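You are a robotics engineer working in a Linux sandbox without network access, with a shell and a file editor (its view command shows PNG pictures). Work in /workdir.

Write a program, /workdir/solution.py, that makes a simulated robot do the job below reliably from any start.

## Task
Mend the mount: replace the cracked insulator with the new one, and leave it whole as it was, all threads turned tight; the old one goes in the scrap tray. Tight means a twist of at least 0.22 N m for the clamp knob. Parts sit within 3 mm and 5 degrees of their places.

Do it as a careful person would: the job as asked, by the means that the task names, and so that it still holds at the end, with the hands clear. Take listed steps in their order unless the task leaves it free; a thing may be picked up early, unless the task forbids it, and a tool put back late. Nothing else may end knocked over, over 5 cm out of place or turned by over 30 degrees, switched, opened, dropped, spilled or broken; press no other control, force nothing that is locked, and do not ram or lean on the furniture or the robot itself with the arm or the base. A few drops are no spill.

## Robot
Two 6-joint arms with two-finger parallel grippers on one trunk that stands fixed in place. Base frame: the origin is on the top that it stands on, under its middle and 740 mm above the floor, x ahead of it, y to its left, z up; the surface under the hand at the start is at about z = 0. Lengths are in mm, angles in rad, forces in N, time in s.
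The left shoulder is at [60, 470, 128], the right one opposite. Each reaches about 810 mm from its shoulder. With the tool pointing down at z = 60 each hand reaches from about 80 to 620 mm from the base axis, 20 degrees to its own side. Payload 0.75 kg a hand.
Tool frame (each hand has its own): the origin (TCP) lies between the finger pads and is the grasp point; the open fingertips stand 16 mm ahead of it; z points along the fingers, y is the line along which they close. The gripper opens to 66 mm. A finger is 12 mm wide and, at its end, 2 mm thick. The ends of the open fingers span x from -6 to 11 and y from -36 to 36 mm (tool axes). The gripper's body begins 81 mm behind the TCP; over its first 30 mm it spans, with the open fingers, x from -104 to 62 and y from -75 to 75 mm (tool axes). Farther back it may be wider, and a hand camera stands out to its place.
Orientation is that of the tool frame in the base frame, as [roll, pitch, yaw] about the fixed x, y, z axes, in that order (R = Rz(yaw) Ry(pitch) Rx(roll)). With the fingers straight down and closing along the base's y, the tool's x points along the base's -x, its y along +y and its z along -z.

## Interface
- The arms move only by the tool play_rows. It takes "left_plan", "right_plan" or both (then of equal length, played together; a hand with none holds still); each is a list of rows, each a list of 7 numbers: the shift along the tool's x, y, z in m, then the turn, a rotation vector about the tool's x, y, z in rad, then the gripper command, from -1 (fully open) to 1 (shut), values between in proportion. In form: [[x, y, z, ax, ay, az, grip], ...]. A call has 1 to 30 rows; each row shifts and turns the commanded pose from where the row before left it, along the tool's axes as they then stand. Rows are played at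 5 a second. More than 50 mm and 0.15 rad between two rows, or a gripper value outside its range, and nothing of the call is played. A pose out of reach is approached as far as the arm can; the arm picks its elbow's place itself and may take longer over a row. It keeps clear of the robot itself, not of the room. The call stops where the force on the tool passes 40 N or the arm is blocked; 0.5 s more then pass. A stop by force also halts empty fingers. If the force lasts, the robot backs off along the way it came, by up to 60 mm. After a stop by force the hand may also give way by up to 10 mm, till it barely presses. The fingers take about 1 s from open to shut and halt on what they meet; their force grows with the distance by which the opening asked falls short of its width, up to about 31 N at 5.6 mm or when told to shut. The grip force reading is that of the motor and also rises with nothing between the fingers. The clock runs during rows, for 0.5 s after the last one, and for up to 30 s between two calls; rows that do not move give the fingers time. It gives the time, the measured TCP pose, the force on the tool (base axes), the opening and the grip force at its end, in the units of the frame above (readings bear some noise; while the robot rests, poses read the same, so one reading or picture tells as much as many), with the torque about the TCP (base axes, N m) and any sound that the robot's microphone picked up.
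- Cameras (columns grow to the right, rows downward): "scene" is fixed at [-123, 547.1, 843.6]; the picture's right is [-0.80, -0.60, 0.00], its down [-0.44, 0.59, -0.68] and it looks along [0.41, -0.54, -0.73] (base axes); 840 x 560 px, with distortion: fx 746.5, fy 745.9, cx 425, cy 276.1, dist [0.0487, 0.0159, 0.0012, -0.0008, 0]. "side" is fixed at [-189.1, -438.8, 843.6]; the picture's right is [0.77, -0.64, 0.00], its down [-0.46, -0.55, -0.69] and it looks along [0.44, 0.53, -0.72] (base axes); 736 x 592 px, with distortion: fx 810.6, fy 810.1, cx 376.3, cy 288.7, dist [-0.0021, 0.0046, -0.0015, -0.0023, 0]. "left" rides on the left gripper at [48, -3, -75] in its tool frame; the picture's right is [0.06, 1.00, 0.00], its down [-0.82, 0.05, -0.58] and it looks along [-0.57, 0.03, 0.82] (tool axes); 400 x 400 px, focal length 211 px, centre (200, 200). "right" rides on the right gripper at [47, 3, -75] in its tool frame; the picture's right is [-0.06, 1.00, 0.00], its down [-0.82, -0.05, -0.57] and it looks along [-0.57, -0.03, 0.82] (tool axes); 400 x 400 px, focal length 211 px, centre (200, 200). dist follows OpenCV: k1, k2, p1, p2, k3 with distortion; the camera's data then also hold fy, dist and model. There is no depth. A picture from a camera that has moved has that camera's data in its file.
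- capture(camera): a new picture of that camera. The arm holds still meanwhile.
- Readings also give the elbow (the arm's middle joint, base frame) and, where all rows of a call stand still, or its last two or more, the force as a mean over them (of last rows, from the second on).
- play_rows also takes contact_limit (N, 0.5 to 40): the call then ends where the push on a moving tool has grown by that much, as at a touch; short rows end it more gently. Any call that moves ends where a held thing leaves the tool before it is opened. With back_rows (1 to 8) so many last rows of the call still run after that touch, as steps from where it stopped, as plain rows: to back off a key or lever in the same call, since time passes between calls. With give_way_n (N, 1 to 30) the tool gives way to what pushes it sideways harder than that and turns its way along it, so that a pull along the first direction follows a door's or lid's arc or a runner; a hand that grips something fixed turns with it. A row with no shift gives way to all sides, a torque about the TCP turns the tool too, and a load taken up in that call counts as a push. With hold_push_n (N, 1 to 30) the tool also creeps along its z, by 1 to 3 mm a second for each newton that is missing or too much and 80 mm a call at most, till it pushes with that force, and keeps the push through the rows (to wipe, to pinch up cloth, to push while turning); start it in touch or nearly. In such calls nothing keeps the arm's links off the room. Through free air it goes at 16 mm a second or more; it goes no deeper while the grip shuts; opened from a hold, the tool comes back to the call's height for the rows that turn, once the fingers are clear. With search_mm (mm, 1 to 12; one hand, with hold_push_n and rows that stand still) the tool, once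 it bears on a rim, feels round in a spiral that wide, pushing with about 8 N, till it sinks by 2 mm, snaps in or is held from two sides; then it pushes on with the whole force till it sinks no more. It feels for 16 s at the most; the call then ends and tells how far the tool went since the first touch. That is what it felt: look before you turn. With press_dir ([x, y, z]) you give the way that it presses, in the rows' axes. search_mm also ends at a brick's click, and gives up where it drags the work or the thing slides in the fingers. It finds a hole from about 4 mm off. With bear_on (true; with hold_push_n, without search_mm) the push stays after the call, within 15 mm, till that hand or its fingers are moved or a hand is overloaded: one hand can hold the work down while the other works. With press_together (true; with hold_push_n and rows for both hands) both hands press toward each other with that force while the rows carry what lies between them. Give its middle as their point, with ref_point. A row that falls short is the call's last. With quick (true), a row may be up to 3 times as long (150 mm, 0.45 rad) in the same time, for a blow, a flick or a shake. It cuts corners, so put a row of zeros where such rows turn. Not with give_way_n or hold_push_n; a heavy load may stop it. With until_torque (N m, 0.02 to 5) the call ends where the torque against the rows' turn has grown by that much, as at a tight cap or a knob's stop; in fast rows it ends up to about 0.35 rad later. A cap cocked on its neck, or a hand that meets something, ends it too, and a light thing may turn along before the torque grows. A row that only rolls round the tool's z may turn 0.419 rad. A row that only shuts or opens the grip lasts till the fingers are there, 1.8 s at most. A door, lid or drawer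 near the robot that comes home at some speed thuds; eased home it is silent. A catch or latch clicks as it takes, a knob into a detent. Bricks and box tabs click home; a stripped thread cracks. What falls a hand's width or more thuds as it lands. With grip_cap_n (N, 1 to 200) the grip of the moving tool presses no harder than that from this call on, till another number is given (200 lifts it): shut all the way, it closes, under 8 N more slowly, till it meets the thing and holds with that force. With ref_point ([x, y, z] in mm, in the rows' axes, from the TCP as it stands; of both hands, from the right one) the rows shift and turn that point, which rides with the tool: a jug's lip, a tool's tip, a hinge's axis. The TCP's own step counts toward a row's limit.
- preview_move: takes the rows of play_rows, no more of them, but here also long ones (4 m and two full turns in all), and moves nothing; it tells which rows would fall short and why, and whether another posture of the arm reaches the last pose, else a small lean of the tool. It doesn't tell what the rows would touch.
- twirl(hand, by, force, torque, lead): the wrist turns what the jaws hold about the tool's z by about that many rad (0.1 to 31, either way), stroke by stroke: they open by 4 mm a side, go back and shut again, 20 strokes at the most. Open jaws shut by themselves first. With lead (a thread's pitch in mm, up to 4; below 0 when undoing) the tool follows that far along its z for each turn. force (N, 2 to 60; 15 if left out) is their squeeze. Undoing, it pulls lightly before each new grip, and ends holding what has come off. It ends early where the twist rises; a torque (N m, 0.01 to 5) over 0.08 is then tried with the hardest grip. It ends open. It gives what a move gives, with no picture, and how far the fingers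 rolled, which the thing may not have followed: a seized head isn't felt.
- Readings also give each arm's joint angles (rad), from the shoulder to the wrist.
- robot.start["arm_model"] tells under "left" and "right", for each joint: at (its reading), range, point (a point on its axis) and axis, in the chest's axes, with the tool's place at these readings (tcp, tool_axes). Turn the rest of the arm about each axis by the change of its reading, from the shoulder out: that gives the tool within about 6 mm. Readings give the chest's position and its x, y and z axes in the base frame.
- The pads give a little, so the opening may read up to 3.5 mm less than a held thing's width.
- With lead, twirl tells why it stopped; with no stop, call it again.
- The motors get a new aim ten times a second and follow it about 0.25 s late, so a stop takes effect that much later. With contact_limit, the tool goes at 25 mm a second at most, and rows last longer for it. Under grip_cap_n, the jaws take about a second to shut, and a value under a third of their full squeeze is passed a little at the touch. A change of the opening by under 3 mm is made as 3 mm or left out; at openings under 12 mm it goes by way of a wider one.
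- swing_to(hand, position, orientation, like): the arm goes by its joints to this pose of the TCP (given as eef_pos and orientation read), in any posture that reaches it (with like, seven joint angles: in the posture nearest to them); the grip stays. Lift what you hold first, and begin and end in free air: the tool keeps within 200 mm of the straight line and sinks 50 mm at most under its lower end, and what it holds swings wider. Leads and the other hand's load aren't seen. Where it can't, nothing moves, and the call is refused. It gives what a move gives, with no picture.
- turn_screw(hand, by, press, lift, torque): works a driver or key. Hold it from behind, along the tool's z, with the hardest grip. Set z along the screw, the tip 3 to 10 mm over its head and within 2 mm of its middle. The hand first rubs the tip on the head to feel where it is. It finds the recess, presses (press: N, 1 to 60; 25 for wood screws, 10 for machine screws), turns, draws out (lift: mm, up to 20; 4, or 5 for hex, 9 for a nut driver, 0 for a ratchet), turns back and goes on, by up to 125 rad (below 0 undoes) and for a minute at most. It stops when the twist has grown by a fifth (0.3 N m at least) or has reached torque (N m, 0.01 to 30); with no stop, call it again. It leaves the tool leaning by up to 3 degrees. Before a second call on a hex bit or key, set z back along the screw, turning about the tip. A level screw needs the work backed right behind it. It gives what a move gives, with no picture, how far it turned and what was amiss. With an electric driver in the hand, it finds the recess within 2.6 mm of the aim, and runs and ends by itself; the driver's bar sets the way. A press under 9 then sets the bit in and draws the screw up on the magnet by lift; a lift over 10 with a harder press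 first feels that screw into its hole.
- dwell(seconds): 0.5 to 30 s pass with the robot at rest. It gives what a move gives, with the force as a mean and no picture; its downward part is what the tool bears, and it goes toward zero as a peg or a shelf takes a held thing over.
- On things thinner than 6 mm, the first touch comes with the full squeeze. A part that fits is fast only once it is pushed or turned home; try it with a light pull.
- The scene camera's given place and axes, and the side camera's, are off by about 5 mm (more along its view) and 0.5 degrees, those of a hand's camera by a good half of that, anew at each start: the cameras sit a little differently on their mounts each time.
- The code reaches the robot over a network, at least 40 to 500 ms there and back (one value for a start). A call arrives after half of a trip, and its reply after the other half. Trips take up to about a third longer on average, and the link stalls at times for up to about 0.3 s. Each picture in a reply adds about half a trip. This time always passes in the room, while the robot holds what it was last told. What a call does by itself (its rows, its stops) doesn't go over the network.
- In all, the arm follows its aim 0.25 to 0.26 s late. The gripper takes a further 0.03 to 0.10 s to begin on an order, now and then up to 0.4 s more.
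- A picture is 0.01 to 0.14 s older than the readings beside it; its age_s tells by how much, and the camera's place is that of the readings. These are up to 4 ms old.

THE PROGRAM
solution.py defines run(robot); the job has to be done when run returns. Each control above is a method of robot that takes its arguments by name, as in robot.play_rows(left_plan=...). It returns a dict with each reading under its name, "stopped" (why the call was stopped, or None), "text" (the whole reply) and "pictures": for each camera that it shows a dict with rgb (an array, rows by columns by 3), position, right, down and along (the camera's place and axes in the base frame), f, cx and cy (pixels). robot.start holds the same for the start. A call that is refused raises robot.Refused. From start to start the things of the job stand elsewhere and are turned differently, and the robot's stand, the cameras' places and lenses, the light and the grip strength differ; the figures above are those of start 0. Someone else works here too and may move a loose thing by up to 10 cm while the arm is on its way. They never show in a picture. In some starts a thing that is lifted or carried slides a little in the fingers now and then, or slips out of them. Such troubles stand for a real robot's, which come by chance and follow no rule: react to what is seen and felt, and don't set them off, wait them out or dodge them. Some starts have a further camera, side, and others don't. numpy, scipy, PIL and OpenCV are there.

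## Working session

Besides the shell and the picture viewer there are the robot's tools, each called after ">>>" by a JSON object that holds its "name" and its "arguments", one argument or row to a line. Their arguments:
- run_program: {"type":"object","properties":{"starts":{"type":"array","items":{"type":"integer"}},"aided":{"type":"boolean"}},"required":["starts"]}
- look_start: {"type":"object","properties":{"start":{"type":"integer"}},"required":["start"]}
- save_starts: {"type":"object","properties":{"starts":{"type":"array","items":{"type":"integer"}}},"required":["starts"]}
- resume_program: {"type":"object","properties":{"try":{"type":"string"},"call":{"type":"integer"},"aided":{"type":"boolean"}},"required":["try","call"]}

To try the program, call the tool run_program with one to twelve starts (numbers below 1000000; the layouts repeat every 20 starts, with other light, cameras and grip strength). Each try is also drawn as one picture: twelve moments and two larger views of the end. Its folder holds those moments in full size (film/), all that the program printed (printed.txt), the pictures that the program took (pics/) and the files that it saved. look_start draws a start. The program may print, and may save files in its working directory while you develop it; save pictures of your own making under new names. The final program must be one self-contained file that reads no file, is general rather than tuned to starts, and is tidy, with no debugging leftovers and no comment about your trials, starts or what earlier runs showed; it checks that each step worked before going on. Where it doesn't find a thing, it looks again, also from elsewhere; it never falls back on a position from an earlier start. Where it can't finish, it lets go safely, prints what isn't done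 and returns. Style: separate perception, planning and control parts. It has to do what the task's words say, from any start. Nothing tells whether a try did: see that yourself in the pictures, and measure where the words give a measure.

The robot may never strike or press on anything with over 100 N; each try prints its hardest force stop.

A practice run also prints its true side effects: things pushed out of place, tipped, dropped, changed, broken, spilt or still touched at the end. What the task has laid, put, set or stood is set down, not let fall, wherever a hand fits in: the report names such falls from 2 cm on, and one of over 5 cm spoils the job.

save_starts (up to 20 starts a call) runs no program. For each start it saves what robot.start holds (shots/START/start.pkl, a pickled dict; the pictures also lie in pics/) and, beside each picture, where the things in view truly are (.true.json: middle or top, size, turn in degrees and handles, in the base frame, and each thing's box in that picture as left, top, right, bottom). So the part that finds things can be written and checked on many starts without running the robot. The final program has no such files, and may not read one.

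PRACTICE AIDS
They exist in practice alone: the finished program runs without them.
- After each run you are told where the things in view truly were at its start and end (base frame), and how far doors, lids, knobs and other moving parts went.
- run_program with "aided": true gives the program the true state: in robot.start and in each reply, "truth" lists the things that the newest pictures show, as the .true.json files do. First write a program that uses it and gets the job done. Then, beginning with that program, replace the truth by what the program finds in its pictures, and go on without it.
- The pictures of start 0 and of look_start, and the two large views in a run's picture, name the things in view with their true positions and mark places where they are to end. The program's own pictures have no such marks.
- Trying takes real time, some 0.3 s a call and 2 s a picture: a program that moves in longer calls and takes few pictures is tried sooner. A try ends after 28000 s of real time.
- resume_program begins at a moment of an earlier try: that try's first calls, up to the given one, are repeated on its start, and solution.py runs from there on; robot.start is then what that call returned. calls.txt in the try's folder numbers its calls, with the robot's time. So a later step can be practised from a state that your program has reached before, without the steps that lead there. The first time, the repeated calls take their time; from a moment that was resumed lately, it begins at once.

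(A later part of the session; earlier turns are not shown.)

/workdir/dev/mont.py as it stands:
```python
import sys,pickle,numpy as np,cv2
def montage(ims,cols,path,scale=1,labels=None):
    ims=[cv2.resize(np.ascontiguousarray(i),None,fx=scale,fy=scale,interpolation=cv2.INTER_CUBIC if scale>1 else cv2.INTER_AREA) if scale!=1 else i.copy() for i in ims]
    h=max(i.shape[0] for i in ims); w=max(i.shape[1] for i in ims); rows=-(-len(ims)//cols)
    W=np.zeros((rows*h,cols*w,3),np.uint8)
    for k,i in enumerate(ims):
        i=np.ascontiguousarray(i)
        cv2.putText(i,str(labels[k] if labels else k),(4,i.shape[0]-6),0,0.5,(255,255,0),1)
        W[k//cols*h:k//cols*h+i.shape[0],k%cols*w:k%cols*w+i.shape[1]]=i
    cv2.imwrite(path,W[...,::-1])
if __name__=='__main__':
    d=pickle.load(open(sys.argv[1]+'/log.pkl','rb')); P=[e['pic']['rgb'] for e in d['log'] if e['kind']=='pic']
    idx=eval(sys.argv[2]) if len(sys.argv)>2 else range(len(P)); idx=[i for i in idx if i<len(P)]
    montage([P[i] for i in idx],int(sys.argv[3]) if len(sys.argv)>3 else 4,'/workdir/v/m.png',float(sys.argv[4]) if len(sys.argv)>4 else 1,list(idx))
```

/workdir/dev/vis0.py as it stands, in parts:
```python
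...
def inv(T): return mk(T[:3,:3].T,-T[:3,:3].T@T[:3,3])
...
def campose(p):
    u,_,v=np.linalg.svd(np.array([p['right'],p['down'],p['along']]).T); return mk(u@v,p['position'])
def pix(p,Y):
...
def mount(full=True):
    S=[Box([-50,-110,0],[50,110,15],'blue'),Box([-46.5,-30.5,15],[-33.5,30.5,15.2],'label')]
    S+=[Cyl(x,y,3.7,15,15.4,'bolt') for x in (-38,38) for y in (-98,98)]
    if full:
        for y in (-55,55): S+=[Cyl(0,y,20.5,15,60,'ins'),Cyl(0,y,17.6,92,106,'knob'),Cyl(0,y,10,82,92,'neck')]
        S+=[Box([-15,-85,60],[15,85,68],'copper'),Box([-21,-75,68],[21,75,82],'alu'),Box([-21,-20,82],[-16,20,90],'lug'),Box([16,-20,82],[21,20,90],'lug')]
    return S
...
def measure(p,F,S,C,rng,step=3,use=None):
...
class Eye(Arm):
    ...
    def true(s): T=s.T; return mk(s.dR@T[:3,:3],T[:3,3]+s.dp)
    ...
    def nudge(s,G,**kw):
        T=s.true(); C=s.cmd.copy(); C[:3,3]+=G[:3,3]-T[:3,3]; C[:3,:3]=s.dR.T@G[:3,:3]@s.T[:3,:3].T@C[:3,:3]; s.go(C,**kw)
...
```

View /workdir/v/m.png

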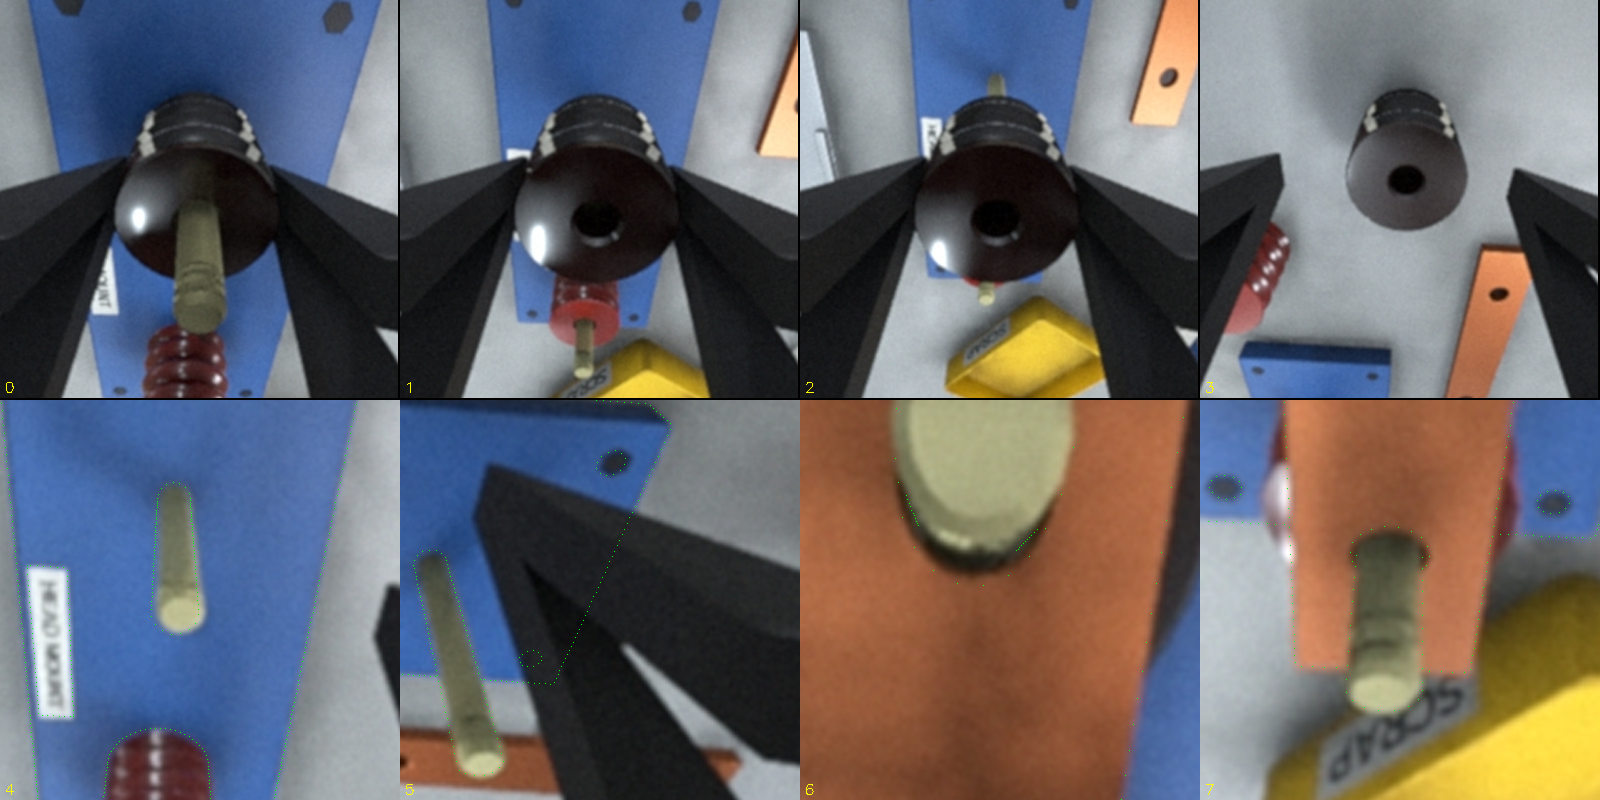

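```bash
mkdir -p /workdir/src; cd /workdir/src; cat > 0_head.py <<'E'
"""Replace the cracked insulator of the electrode mount.

The mount is a plate with two studs. Each stud bears an insulator, both pass
through the feed bar and the holder, and a knob clamps each of them.

Parts of this file: geometry, shapes, perception, planning, control, the job.
Lengths are in mm and angles in rad. Poses are 4 x 4 matrices in the base frame.
"""
from collections import namedtuple

import cv2
import numpy as np
from scipy import ndimage
from scipy.optimize import least_squares
from scipy.spatial.transform import Rotation


# =============================================================================
# Geometry
# =============================================================================

def rotation(vector):
    return cv2.Rodrigues(np.asarray(vector, float))[0]


def rotation_vector(matrix):
    return Rotation.from_matrix(matrix).as_rotvec()


def frame(axes, origin):
    pose = np.eye(4)
    pose[:3, :3], pose[:3, 3] = axes, origin
    return pose


def shift(x, y, z):
    return frame(np.eye(3), (x, y, z))


def turn(x, y, z):
    return frame(rotation((x, y, z)), (0, 0, 0))


def upright(x, y, z, yaw=0.0):
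    return frame(rotation((0, 0, yaw)), (x, y, z))


def inverse(pose):
    return frame(pose[:3, :3].T, -pose[:3, :3].T @ pose[:3, 3])


def carry(pose, points):
    return np.asarray(points, float) @ pose[:3, :3].T + pose[:3, 3]


def from_twist(twist):
    return frame(rotation(twist[3:]), twist[:3])


def to_twist(pose):
    return np.r_[pose[:3, 3], rotation_vector(pose[:3, :3])]


def between(start, end, share):
    """The pose at that share of the straight way from start to end."""
    return start @ from_twist(share * to_twist(inverse(start) @ end))


def yaw_of(pose):
    return np.arctan2(pose[1, 0], pose[0, 0])


def lean_of(pose):
    return np.arccos(np.clip(pose[2, 2], -1, 1))


def wrapped(angle, period=2 * np.pi):
    return (angle + period / 2) % period - period / 2


def apart(first, second):
    """Level distance between two poses."""
    return np.linalg.norm(first[:2, 3] - second[:2, 3])


def unit(vectors):
    return vectors / (np.linalg.norm(vectors, axis=-1, keepdims=True) + 1e-12)


def spread(*deviations):
    """A covariance matrix with these standard deviations."""
    return np.diag(np.square(np.hstack(deviations).astype(float)))


FINGERS_DOWN = turn(0, np.pi, 0)


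def hand_down(x, y, z, yaw):
    return upright(x, y, z, yaw) @ FINGERS_DOWN


E
cat > 1_shapes.py <<'E'
# =============================================================================
# Shapes: what the things look like, each with its origin under its middle
# =============================================================================

# Colour of each stuff beside the bench: red over green, green over blue, brightness.
TINTS = {
    "bench": (0.0, 0.0, 0.0), "blue": (-0.10, -0.22, -0.09), "label": (0.0, 0.0, 0.04),
    "bolt": (-0.02, -0.07, -0.18), "brass": (0.0, 0.10, -0.04), "copper": (0.22, 0.11, -0.05),
    "red": (0.35, 0.0, -0.15), "black": (0.0, 0.0, -0.22), "metal": (0.0, 0.0, 0.02),
    "yellow": (0.10, 0.32, -0.02), "shade": (0.0, 0.0, -0.28),
}
STUFFS = list(TINTS)
TINT_TABLE = np.array(list(TINTS.values()))


def circle_span(origin, rays, centre, radius):
    """Where rays enter and leave an upright, endless cylinder."""
    offset = origin[:2] - centre
    a = (rays[:, :2] ** 2).sum(1) + 1e-12
    b = rays[:, :2] @ offset
    square = b * b - a * (offset @ offset - radius ** 2)
    root = np.sqrt(np.maximum(square, 0))
    return np.where(square > 0, (-b - root) / a, np.inf), (-b + root) / a


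def slab_span(origin, rays, low, high):
    """Where rays enter and leave the space between two values of one coordinate."""
    rays = np.where(abs(rays) < 1e-9, 1e-9, rays)
    first, second = (low - origin) / rays, (high - origin) / rays
    return np.minimum(first, second), np.maximum(first, second)


def ring(centre, radius, z, step):
    count = max(10, int(2 * np.pi * radius / step))
    angles = np.arange(count) * 2 * np.pi / count
    cos, sin, zero = np.cos(angles), np.sin(angles), np.zeros(count)
    return np.c_[centre[0] + radius * cos, centre[1] + radius * sin, zero + z], np.c_[-sin, cos, zero]


def line(start, end, step):
    start, end = np.asarray(start, float), np.asarray(end, float)
    count = max(1, int(np.linalg.norm(end - start) / step))
    shares = (np.arange(count)[:, None] + 0.5) / count
    return start + shares * (end - start), np.tile(unit(end - start), (count, 1))


class Prism:
    """An upright solid with holes through it. Only a crisp one has edges to measure."""

    def __init__(self, stuff, low, high, at=(0, 0), holes=(), crisp=True):
        self.stuff, self.low, self.high = STUFFS.index(stuff), low, high
        self.at, self.holes, self.crisp = np.array(at, float), holes, crisp

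    def hit(self, origin, rays):
        """How far along each ray it is met, and the stuff seen there."""
        side_in, side_out = self.span(origin, rays)
        cap_in, cap_out = slab_span(origin[2], rays[:, 2], self.low, self.high)
        enter, leave = np.maximum(side_in, cap_in), np.minimum(side_out, cap_out)
        depth = np.where((enter < leave) & (enter > 0), enter, np.inf)
        stuff = np.full(len(rays), self.stuff)
        for centre in self.holes:
            hole_in, hole_out = circle_span(origin, rays, np.array(centre), HOLE_RADIUS)
            inside = (hole_in < depth) & (depth < hole_out)
            depth = np.where(inside, np.where(hole_out < leave, hole_out, np.inf), depth)
            stuff[inside] = STUFFS.index("shade")
        return depth, stuff

    def edges(self, eye, step):
        """Points and tangents of the lines that may show as edges from the eye."""
        face = self.high if eye[2] > self.high else self.low
        rims = [ring(centre, HOLE_RADIUS, face, step / 2) for centre in self.holes]
        return rims + self.outline(eye, step)


class Block(Prism):
    def __init__(self, stuff, size, low, high, **more):
        super().__init__(stuff, low, high, **more)
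        self.half = np.array(size) / 2

    def span(self, origin, rays):
        enter, leave = slab_span(origin[:2], rays[:, :2], self.at - self.half, self.at + self.half)
        return enter.max(1), leave.min(1)

    def outline(self, eye, step):
        corners = self.at + self.half * np.array([(-1, -1), (1, -1), (1, 1), (-1, 1)])
        levels = (self.low, self.high) if self.high - self.low > 1 else (self.high,)
        lines = [line((*corners[k - 1], z), (*corners[k], z), step) for k in range(4) for z in levels]
        return lines + [line((*corner, self.low), (*corner, self.high), step) for corner in corners]


class Post(Prism):
    def __init__(self, stuff, radius, low, high, **more):
        super().__init__(stuff, low, high, **more)
        self.radius = radius

    def span(self, origin, rays):
        return circle_span(origin, rays, self.at, self.radius)

    def outline(self, eye, step):
        levels = (self.low, self.high) if self.high - self.low > 1 else (self.high,)
        lines = [ring(self.at, self.radius, z, min(step, self.radius / 3)) for z in levels]
        offset = eye[:2] - self.at
        if np.linalg.norm(offset) > 1.2 * self.radius and self.high - self.low > step:
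            for side in (-1, 1):
                angle = np.arctan2(offset[1], offset[0]) + side * np.arccos(self.radius / np.linalg.norm(offset))
                foot = self.at + self.radius * np.array([np.cos(angle), np.sin(angle)])
                lines.append(line((*foot, self.low), (*foot, self.high), step))
        return lines


HOLE_RADIUS = 5.9
STUD_PLACES = (-55.0, 55.0)
PLATE_TOP, BAR_SEAT, HOLDER_SEAT, KNOB_SEAT, STUD_TOP = 15.0, 60.0, 68.0, 82.0, 90.5
TRAY_FLOOR = 4.0

# size: across, along, height; grip_z: height of the TCP over the foot when it is held.
Shape = namedtuple("Shape", "solids size grip_z round")
BAR_HOLES = [(0, y) for y in STUD_PLACES]


def insulator(stuff):
    return Shape([Post(stuff, 20.0, 0, 45, holes=[(0, 0)])], (41, 41, 45), 43.0, True)


PLATE = Shape(
    [Block("blue", (100, 220), 0, PLATE_TOP), Block("label", (13, 61), PLATE_TOP, 15.2, at=(-40, 0))]
    + [Post("bolt", 3.7, PLATE_TOP, 15.4, at=(x, y)) for x in (-38, 38) for y in (-98, 98)]
    + [Post("brass", 5.0, PLATE_TOP, STUD_TOP - 0.7, at=(0, y)) for y in STUD_PLACES],
    (100, 220, PLATE_TOP), None, False)
SOUND_INSULATOR, CRACKED_INSULATOR = insulator("red"), insulator("black")
BAR = Shape([Block("copper", (30, 170), 0, 8, holes=BAR_HOLES)], (30, 170, 8), 17.5, False)
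HOLDER = Shape(
    [Block("metal", (42, 150), 0, 14, holes=BAR_HOLES)]
    + [Block("metal", (5, 40), 14, 22, at=(x, 0), crisp=False) for x in (-18.5, 18.5)],
    (42, 150, 22), 18.5, False)
KNOB = Shape([Post("black", 17.7, 10, 24), Post("black", 10.0, 0, 10, crisp=False)], (36, 36, 24), 22.0, True)
TRAY = Shape([Block("yellow", (120, 150), 0, 35)], (120, 150, 35), None, False)


class Thing:
    """A thing on the bench, and where it is believed to be."""

    def __init__(self, name, shape, pose):
        self.name, self.shape, self.pose = name, shape, pose

    def at(self, pose):
        return Thing(self.name, self.shape, pose)

    def middle(self):
        return carry(self.pose, (0, 0, self.shape.size[2] / 2))


def first_hit(things, eye, rays):
    """For each ray: how far it gets, the stuff that it meets and the number of the thing (-1: none)."""
    depth = np.full(len(rays), np.inf)
    stuff, owner = np.zeros(len(rays), int), np.full(len(rays), -1)
    for number, thing in enumerate(things):
        local_eye, local_rays = carry(inverse(thing.pose), eye), rays @ thing.pose[:3, :3]
        for solid in thing.shape.solids:
            met, seen = solid.hit(local_eye, local_rays)
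            nearer = met < depth
            depth[nearer], stuff[nearer], owner[nearer] = met[nearer], seen[nearer], number
    return depth, stuff, owner


def finger_outline(side, width):
    """Corners of a finger in the tool frame, as its camera sees it: back, tip, tip, root."""
    corners = np.array([(13.7, 14.9, -14), (7.4, 2.7, 16), (7.4, 0, 16), (-2.1, 0, 16), (-14.5, 2.9, -24)])
    return (corners + (0, width / 2, 0)) * (1, side, 1)


E
cat > 2_perception.py <<'E'
# =============================================================================
# Perception
# =============================================================================

EDGE_NOISE = 0.8      # px; allows for errors that the points of one edge have in common
EDGE_SPACING = 3.5    # px between the points that are measured
WIDE, NEAR, CLOSE = (12, 9, 6, 4, 2.5, 2), (7, 4.5, 3, 2), (4, 2.5, 2)   # px searched, pass by pass

Edges = namedtuple("Edges", "points pixels normals expected")
Fit = namedtuple("Fit", "pose twist information support count")


def sample(image, pixels):
    pixels = pixels.astype(np.float32)
    return cv2.remap(image, pixels[..., 0], pixels[..., 1], cv2.INTER_LINEAR, borderMode=cv2.BORDER_REPLICATE)


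class View:
    """A picture with its camera. Its pose starts as the one that was reported."""

    def __init__(self, picture):
        self.colour = cv2.GaussianBlur(picture["rgb"].astype(np.float32), (0, 0), 0.6)
        self.focal = np.array([picture["f"], picture.get("fy", picture["f"])])
        self.centre = np.array([picture["cx"], picture["cy"]]) - 0.5
        self.distortion = picture.get("dist")
        u, _, v = np.linalg.svd(np.array([picture["right"], picture["down"], picture["along"]], float).T)
        self.pose = frame(u @ v, picture["position"])
        self.open = np.zeros(self.colour.shape[:2], np.uint8)
        self.open[3:-3, 3:-3] = 1
        self.tint = self._tints()

    def _tints(self):
        """The picture in the terms of TINTS, with the camera's colour cast taken out."""
        pixels = self.colour[::4, ::4].reshape(-1, 3)
        grey = pixels[(pixels.min(1) > 0.65 * pixels.max(1)) & (pixels.sum(1) > np.median(pixels.sum(1)))]
        white = np.median(grey, axis=0) if len(grey) > 50 else np.full(3, 150.0)
        red, green, blue = np.moveaxis(self.colour * (160 / white), -1, 0)
        total = red + green + blue + 30
        return np.dstack([(red - green) / total, (green - blue) / total, 0.2 * np.log(total / 510)]).astype(np.float32)

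    @property
    def eye(self):
        return self.pose[:3, 3]

    def project(self, points, pose=None):
        local = carry(inverse(self.pose if pose is None else pose), points)
        depth = np.maximum(local[..., 2], 1e-3)
        x, y = np.clip(local[..., 0] / depth, -4, 4), np.clip(local[..., 1] / depth, -4, 4)
        if self.distortion is not None:
            k1, k2, p1, p2, k3 = self.distortion
            r2 = np.minimum(x * x + y * y, 1.5)
            gain = 1 + k1 * r2 + k2 * r2 ** 2 + k3 * r2 ** 3
            x, y = (x * gain + 2 * p1 * x * y + p2 * (r2 + 2 * x * x),
                    y * gain + 2 * p2 * x * y + p1 * (r2 + 2 * y * y))
        return np.stack([x, y], -1) * self.focal + self.centre

    def shows(self, pixels):
        """Whether these pixels lie in the picture and clear of the fingers."""
        column = np.clip(np.round(pixels[..., 0]), 0, self.open.shape[1] - 1).astype(int)
        row = np.clip(np.round(pixels[..., 1]), 0, self.open.shape[0] - 1).astype(int)
        return self.open[row, column] > 0

    def hide_fingers(self, camera_on_hand, width):
        rows, columns = self.open.shape
        fingers = np.zeros_like(self.open)
        for side, border in ((-1, -50), (1, columns + 50)):
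            back, *tip, root = self.project(finger_outline(side, width), camera_on_hand)
            bottom = tip[-1] + (root - tip[-1]) * (rows - tip[-1][1]) / (root[1] - tip[-1][1]) - (side * 25, 0)
            corners = [(border, back[1] - 12), back, *tip, root, bottom, (border, rows)]
            cv2.fillPoly(fingers, [np.round(corners).astype(np.int32)], 1)
        self.open[cv2.dilate(fingers, np.ones((7, 7), np.uint8)) > 0] = 0

    def sharpen(self, pixels, normals):
        """Move edge points to where the colour is half way between its two sides."""
        steps = np.arange(-2.5, 2.51, 0.25)
        colours = sample(self.colour, pixels[:, None] + steps[:, None] * normals[:, None])
        after = colours[:, -2:].mean(1, keepdims=True)
        contrast = colours[:, :2].mean(1, keepdims=True) - after
        share = ((colours - after) * contrast).sum(-1) / ((contrast ** 2).sum(-1) + 1)
        share = np.clip(share, -0.1, 1.1)
        return pixels + ((share[:, 1:] + share[:, :-1]).sum(1) / 8 - 2.5)[:, None] * normals


def predict_edges(view, thing, others):
    """Points on the thing's edges that the view should show, with normals and the change of tint across them."""
    local_eye = carry(inverse(thing.pose), view.eye)
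    step = EDGE_SPACING * np.linalg.norm(thing.middle() - view.eye) / view.focal[0]
    lines = [edge for solid in thing.shape.solids if solid.crisp for edge in solid.edges(local_eye, step)]
    points, tangents = (np.vstack(part) for part in zip(*lines))
    rays = carry(thing.pose, points) - view.eye
    distance = np.linalg.norm(rays, axis=1)
    across = unit(np.cross(rays, tangents @ thing.pose[:3, :3].T)) * (distance / view.focal[0])[:, None]
    probes = np.vstack([rays + offset * across for offset in (-2.5, -0.15, 0.15, 2.5)])
    depth, stuff, owner = (part.reshape(4, -1) for part in first_hit([thing, *others], view.eye, probes))
    in_front = (depth - 1) * distance
    pixels = view.project(view.eye + rays)
    normals = unit(view.project(view.eye + rays + across) - pixels)
    along = unit(view.project(view.eye + rays + 0.1 * tangents @ thing.pose[:3, :3].T) - pixels)
    normals = unit(normals - along * (normals * along).sum(1, keepdims=True))
    shown = ((stuff[1] != stuff[2]) & (stuff[0] == stuff[1]) & (stuff[2] == stuff[3])
             & (in_front[1:3] > -3).all(0) & ((owner == 0) | (in_front > -8)).all(0) & view.shows(pixels))
    change = TINT_TABLE[stuff[2]] - TINT_TABLE[stuff[1]]
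    return points[shown], pixels[shown], normals[shown], change[shown]


def edge_strength(difference, change):
    """How much a difference of tints looks like the expected change. Grey on grey may go either way."""
    faint = np.linalg.norm(change, axis=-1) < 0.05
    return np.where(faint, 2 * abs(difference[..., 2]), (difference * unit(change)).sum(-1))


def measure_edges(view, thing, others, reach):
    """Look for each predicted edge point within reach pixels across its edge."""
    points, pixels, normals, change = predict_edges(view, thing, others)
    if not len(points):
        return Edges(points, pixels, normals, 0)
    steps = np.arange(-reach - 1, reach + 1.01, 0.5)
    probes = pixels[:, None] + steps[:, None] * normals[:, None]
    tints = sample(view.tint, probes)
    strength = edge_strength(tints[:, 4:] - tints[:, :-4], change[:, None]) * view.shows(probes[:, 2:-2])
    best = (strength * (1 - 0.4 * (steps[2:-2] / reach) ** 2)).argmax(1)
    every = np.arange(len(points))
    found = strength[every, best] > np.maximum(0.018, 0.12 * np.linalg.norm(change, axis=1))
    pixels = view.sharpen(probes[every, best + 2], normals)
    return Edges(points[found], pixels[found], normals[found], len(points))


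def fit_pose(view, thing, covariance, others=(), riders=(), reaches=NEAR, start=None):
    """Lay a thing's edges onto the picture.

    The covariance tells how far the thing may be from its believed pose, in its own axes.
    Others and riders only hide edges or lie behind them; riders move with the thing.
    """
    prior = np.linalg.inv(covariance)
    twist = np.zeros(6) if start is None else to_twist(inverse(thing.pose) @ start)
    nudges = np.diag([1e-2] * 3 + [1e-4] * 3)
    for reach in reaches:
        pose = thing.pose @ from_twist(twist)
        around = [*others, *(rider.at(pose @ inverse(thing.pose) @ rider.pose) for rider in riders)]
        edges = measure_edges(view, thing.at(pose), around, reach)
        if len(edges.points) < 6:
            return Fit(thing.pose, np.zeros(6), np.zeros((6, 6)), 0.0, 0)

        def misses(trial):
            pixels = view.project(carry(thing.pose @ from_twist(trial), edges.points))
            return ((pixels - edges.pixels) * edges.normals).sum(1)

        for _ in range(4):
            miss = misses(twist)
            slopes = np.array([(misses(twist + nudge) - miss) / nudge.sum() for nudge in nudges]).T
            weights = 1 / (1 + (miss / (0.3 * reach)) ** 2) / max(EDGE_NOISE, 0.3 * reach) ** 2
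            information = slopes.T @ (slopes * weights[:, None])
            twist = twist - np.linalg.solve(information + prior, slopes.T @ (weights * miss) + prior @ twist)
    count = int((abs(misses(twist)) < 1.5).sum())
    return Fit(thing.pose @ from_twist(twist), twist, information, count / edges.expected, count)


def find_camera_on_hand(view, reported, width):
    """Where the camera truly sits in the tool frame, from the outline of the open fingers.

    Gives the pose and its covariance, or None if the fingers do not stand out from what lies behind them.
    """
    points, tangents, insides = [], [], []
    for side in (-1, 1):
        back, outer, near, far, root = finger_outline(side, width)
        for start, end, first, last in ((outer, back, 0.1, 0.8), (near, far, 0.2, 0.8), (far, root, 0.08, 0.9)):
            points.append(start + np.linspace(first, last, 10)[:, None] * (end - start))
            tangents.append(np.tile(unit(end - start), (10, 1)))
            insides.append(np.tile((3, side * (width / 2 + 2), 0), (10, 1)))
    points, tangents, insides = np.vstack(points), np.vstack(tangents), np.vstack(insides)
    pixels = view.project(points, reported)
    normals = unit(view.project(points + tangents, reported) - pixels)[:, ::-1] * (1, -1)
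    normals *= np.sign(((pixels - view.project(insides, reported)) * normals).sum(1))[:, None]
    brightness = view.tint[..., 2].copy()
    shifts = np.mgrid[-22:23, -22:23].reshape(2, -1).T
    for finger in (slice(0, 30), slice(30, 60)):
        tried = pixels[finger] + shifts[:, None]
        rise = sample(brightness, tried + 2 * normals[finger]) - sample(brightness, tried - 2 * normals[finger])
        pixels[finger] += shifts[np.minimum(rise, 0.15).sum(1).argmax()]
    steps = np.arange(-6, 6.01, 0.5)
    profile = sample(brightness, pixels[:, None] + steps[:, None] * normals[:, None])
    pixels = view.sharpen(pixels + steps[2:-2][(profile[:, 4:] - profile[:, :-4]).argmax(1), None] * normals, normals)
    leeway = np.array([2.0, 2.0, 4.0, 0.005, 0.005, 0.005])

    def misses(scaled):
        found = view.project(points, reported @ from_twist(scaled * leeway))
        return np.r_[((found - pixels) * normals).sum(1) / EDGE_NOISE, scaled]

    result = least_squares(misses, np.zeros(6), loss="soft_l1")
    if (abs(result.fun[:60]) < 1).reshape(6, 10).mean(1).min() < 0.6:
        return None
    covariance = np.linalg.inv(result.jac.T @ result.jac) * np.outer(leeway, leeway)
    return reported @ from_twist(result.x * leeway), covariance


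def search(view, thing, others, centre, radius, yaws, count=4):
    """The poses near a level place at which a thing's edges best match the picture, best first."""
    spacing = max(2.0, 2.5 * np.linalg.norm(np.r_[centre, 0] - view.eye) / view.focal[0])
    offsets = np.arange(-radius, radius + 0.1, spacing)
    places = centre + np.stack(np.meshgrid(offsets, offsets), -1).reshape(-1, 2)
    places = places[np.linalg.norm(places - centre, axis=1) <= radius]
    level = thing.pose[:3, 3] * (0, 0, 1)
    middles = np.c_[places, np.full(len(places), thing.middle()[2])]
    keep = view.shows(view.project(middles))
    places, middles = places[keep], middles[keep]
    if not len(places):
        return []
    tint = cv2.GaussianBlur(view.tint, (0, 0), 1.0)
    patches = np.unique(np.round((places - centre) / 50), axis=0, return_inverse=True)[1].ravel()
    found = []
    for yaw in yaws:
        axes = rotation((0, 0, yaw)) @ thing.pose[:3, :3]
        for patch in range(patches.max() + 1):
            here = places[patches == patch]
            nearest = here[np.linalg.norm(here - here.mean(0), axis=1).argmin()]
            trial = thing.at(frame(axes, np.r_[nearest, 0] + level))
            points, _, normals, change = predict_edges(view, trial, others)
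            if len(points) < 12:
                continue
            some = np.linspace(0, len(points) - 1, min(len(points), 60)).astype(int)
            pixels = view.project(points[some] @ axes.T + level + np.c_[here, np.zeros(len(here))][:, None])
            difference = sample(tint, pixels + 2 * normals[some]) - sample(tint, pixels - 2 * normals[some])
            full = np.maximum(0.04, 0.5 * np.linalg.norm(change[some], axis=1))
            scores = (np.clip(edge_strength(difference, change[some]) / full, -0.5, 1) * view.shows(pixels)).sum(1)
            found.append((scores.max() / (len(some) + 8), frame(axes, np.r_[here[scores.argmax()], 0] + level)))
    poses = []
    for _, pose in sorted(found, key=lambda entry: -entry[0]):
        if len(poses) < count and all(apart(pose, other) > 15 for other in poses):
            poses.append(pose)
    return poses


E
cat > /workdir/dev/build.py <<'E'
import glob,sys
src=''.join(open(f).read() for f in sorted(glob.glob('/workdir/src/[0-9]_*.py'))).rstrip()+'\n'
open('/workdir/dev/sol.py','w').write(src)
if len(sys.argv)>1:
    open('/workdir/solution.py','w').write(src+('' if sys.argv[1]=='final' else '\n\n'+open('/workdir/dev/'+sys.argv[1]+'.py').read()))
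E
cat > /workdir/dev/dv.py <<'E'
import sys; sys.path.insert(0,'/workdir/dev')
import pickle,json,glob,time
from sol import *
from mont import montage
f_=lambda v,p=1:' '.join(f'{x:6.{p}f}' for x in v)
def rpose(r,h): return frame(Rotation.from_euler('xyz',r[h+'_orientation']).as_matrix(),r[h+'_eef_pos'])
def truth(i):
    seen={}
    for f in glob.glob(f'/workdir/shots/{i}/pics/*.true.json'):
        for t in json.load(open(f))['things']:
            if 'centre' in t: seen[(t['name'],tuple(t['centre']))]=t
    return list(seen.values())
def overlay(view,things,z=2,others=()):
    im=cv2.resize(np.clip(view.colour,0,255).astype(np.uint8),None,fx=z,fy=z,interpolation=cv2.INTER_CUBIC)
    m=cv2.resize(view.open,None,fx=z,fy=z,interpolation=cv2.INTER_NEAREST); im[(cv2.dilate(m,np.ones((2,2),np.uint8))-m)>0]=(255,0,255)
    for t in things:
        for u in predict_edges(view,t,[o for o in [*things,*others] if o is not t])[1]:
            cv2.circle(im,tuple(int(round(x)) for x in (u+.5)*z-.5),1,(0,255,0),-1)
    return im
def stack(M,knobs=(-55,55),holder=True,bar=True,cracked=True):
    S=[Thing('ins',SOUND_INSULATOR,M@shift(0,-55,15))]+[Thing('knob',KNOB,M@shift(0,y,82)) for y in knobs]
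    if cracked: S.append(Thing('cr',CRACKED_INSULATOR,M@shift(0,55,15)))
    if bar: S.append(Thing('bar',BAR,M@shift(0,0,60)))
    if holder: S.append(Thing('holder',HOLDER,M@shift(0,0,68)))
    return S
E
cd /workdir; python3 dev/build.py; cat > dev/t1.py <<'E'
from dv import *
d=pickle.load(open('/workdir/runs/009_start6/log.pkl','rb')); P=[e for e in d['log'] if e['kind']=='pic']; M=shift(280,0,0); plate=Thing('p',PLATE,M)
e=P[0]; v=View(e['pic']); T=rpose(e['r'],'left'); X,cov=find_camera_on_hand(v,inverse(T)@v.pose,66.1); print(to_twist(inverse(inverse(T)@v.pose)@X),np.sqrt(np.diag(cov)))
ims=[]
for i in range(10,45):
    e=P[i]
    if e['h']!='left' or e['cam']!='left': continue
    v=View(e['pic']); T=rpose(e['r'],'left'); w=e['r']['left_width']; Tt=frame(rotation(np.radians([1.5,-.1,2.9]))@T[:3,:3],T[:3,3]+[3,4.2,2.2]); v.pose=Tt@X; v.hide_fingers(X,w)
    S=stack(M,(),i<13,i<24,i<34); held=[]; s=''
    if w<45:
        sh=HOLDER if i<22 else BAR if i<33 else CRACKED_INSULATOR
        h=Thing('h',sh,Tt@FINGERS_DOWN@turn(0,0,np.pi/2)@shift(0,0,-sh.grip_z)); ft=fit_pose(v,h,spread([.6,3,3],[.05,.015,.015]),others=[plate]+S); held=[h.at(ft.pose)]
        s=f'held {f_(ft.twist[:3])} {f_(np.degrees(ft.twist[3:]))} {ft.support:.2f} {ft.count}'
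    t=time.time(); ft=fit_pose(v,plate,spread([3,3,2],[.015]*3),others=held,riders=S); v.pose=M@inverse(ft.pose)@v.pose; Tn=v.pose@inverse(X)
    print(i,f_(T[:3,3],0),'|',f_(Tn[:3,3]-T[:3,3]),f_(np.degrees(rotation_vector(Tn[:3,:3]@T[:3,:3].T)),2),f'{ft.support:.2f} {ft.count:3d} {time.time()-t:.2f}s',s)
    held=[h.at(M@inverse(ft.pose)@h.pose) for h in held]
    if i in (16,28,38,42): ims.append(overlay(v,[plate]+held,2,S)[:620])
montage(ims,2,'/workdir/v/m.png')
E
cd dev; python3 t1.py
```

```text
[ 7.09660075e-01  2.51628978e-01 -1.30853362e-01 -6.92318880e-04
  1.30978969e-03 -6.77810642e-03] [0.46076802 0.38901039 0.20047861 0.00430531 0.00424816 0.00166852]
10    279     57    200 |    2.7    3.5    2.1   1.70  -0.15   3.05 0.99 223 0.02s 
11    278     -8    127 |    3.0    3.6    2.4   1.80  -0.19   2.95 1.00 179 0.03s 
12    276     -5     83 |    2.7    4.3    2.2   1.45  -0.23   2.86 0.99 179 0.03s 
13    278     -5     85 |    2.7    4.1    2.4   1.54  -0.04   2.82 0.98 133 0.03s held    0.3   -0.4   -0.3    0.3   -0.1    0.2 0.97 145
14    276     -4     90 |    2.8    3.6    2.1   1.64  -0.26   2.95 1.00 128 0.03s held    0.2    0.8    0.1   -0.1   -0.2    0.1 0.90 140
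15    276     -4     97 |    2.4    4.6    2.5   1.40  -0.45   2.97 0.99  97 0.03s held    0.1    1.2    0.1   -0.0    0.2   -0.0 0.88 172
16    275     -3    111 |    2.7    4.1    2.1   1.81  -0.39   3.03 0.97  61 0.02s held    0.1    1.3    0.2   -0.2   -0.3   -0.1 0.92 171
17    276     -5    129 |    2.6    4.1    1.8   1.47  -0.29   2.99 1.00  32 0.02s held    0.0    1.2   -0.1   -0.4    0.0   -0.1 0.84 162
18    277     -5    158 |    2.5    4.1    2.2   1.52  -0.15   2.93 1.00  10 0.02s held    0.0    0.9   -0.1   -0.2   -0.2   -0.0 0.89 178
19    149     -5     42 |    0.1    4.3    6.2   1.57   0.37   2.95 1.00  38 0.02s held    0.2    1.1   -0.3   -0.1    0.0    0.1 0.99 199
20    144     -2     46 |    1.3    3.0    6.5   2.16   0.50   3.34 1.00  48 0.02s 
21    275     57    201 |    2.6    3.5    1.9   1.74  -0.26   3.09 0.98 238 0.02s 
22    278     -6    128 |    2.3    4.4    2.2   1.48  -0.41   3.05 1.00 222 0.02s 
23    278     -5     74 |    2.6    4.3    2.3   1.53  -0.23   2.80 0.97 230 0.03s 
24    277     -4     76 |    2.8    4.1    2.1   1.71  -0.22   2.81 0.95 149 0.02s held    0.1   -0.5    0.4   -0.0   -0.3    0.1 0.89 139
25    276     -3     80 |    2.6    4.0    2.1   1.74  -0.26   2.96 0.95 145 0.02s held    0.2   -0.6    0.3   -0.1   -0.4    0.1 0.91 141
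26    277     -3     92 |    2.7    4.1    2.0   1.69  -0.24   2.94 1.00 151 0.02s held    0.1    0.1    0.1   -0.4   -0.1    0.1 0.89 143
27    276     -4    105 |    3.2    4.8    2.2   1.57  -0.08   3.04 1.00 134 0.02s held    0.1    0.3   -0.0   -0.4   -0.0    0.1 0.76 155
28    277     -4    120 |    2.7    3.6    1.9   1.76  -0.31   3.09 1.00 128 0.02s held    0.1    0.1   -0.1   -0.1    0.2   -0.0 0.78 160
29    278     -5    148 |    2.3    3.7    1.4   1.69  -0.45   3.14 1.00 100 0.02s held    0.1    0.3   -0.1   -0.3    0.2   -0.0 0.71 137
30    389    112     40 |    2.7    4.6    2.2   1.48  -0.13   2.89 1.00  16 0.02s held    0.1    0.2   -0.1   -0.3    0.0   -0.0 1.00 213
31    385    120     47 |    2.5    4.5    0.8   1.32   0.45   2.62 1.00  72 0.02s 
32    278     50    127 |    2.4    3.8    2.1   1.72  -0.33   2.84 0.95 290 0.02s 
33    275     51     56 |    2.6    3.7    1.8   1.55  -0.12   2.74 0.91 317 0.03s 
34    277     52     55 |    2.6    3.8    2.2   1.59  -0.02   2.68 0.89 243 0.02s held   -0.4    0.6    2.1   -0.2    0.6    0.0 0.88 51
35    277     52     64 |    2.5    3.9    2.0   1.52  -0.17   2.71 0.91 248 0.02s held   -0.3    0.1    2.4   -1.6    0.3   -0.0 0.84 51
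36    276     52     95 |    2.3    3.7    2.0   1.64  -0.44   2.84 0.94 213 0.02s held   -0.2   -0.0    1.8   -0.4   -0.3    0.0 0.75 69
37    276     53    116 |    2.2    3.8    2.2   1.66  -0.32   2.91 0.94 202 0.02s held   -0.2   -0.2    2.2   -1.5    0.1   -0.0 0.83 76
38    275     53    138 |    2.3    3.9    1.8   1.52  -0.35   2.88 0.95 199 0.02s held   -0.1   -0.8    1.8   -2.0   -0.2    0.0 0.86 76
39    276     51    164 |    2.5    4.4    1.9   1.29  -0.25   3.05 0.95 162 0.02s held   -0.1   -0.8    2.0   -2.1   -0.2    0.0 0.82 71
40    327    254     57 |    1.7    6.3    2.2   1.52   0.44   2.34 0.98 115 0.02s held   -0.2   -0.5    2.2   -1.9    0.0    0.0 0.82 76
41    324    260     75 |    2.0    6.8    2.9   1.54   0.53   2.31 0.94 171 0.02s 
42    275     64    131 |    2.3    3.8    2.0   1.60  -0.34   2.87 0.98 286 0.02s 
43    245     50    128 |    2.0    2.9    3.2   1.59  -0.25   2.86 0.99 274 0.02s 
44    216      4    102 |    1.1    3.1    2.4   1.42  -0.76   2.85 0.90 236 0.02s 
```

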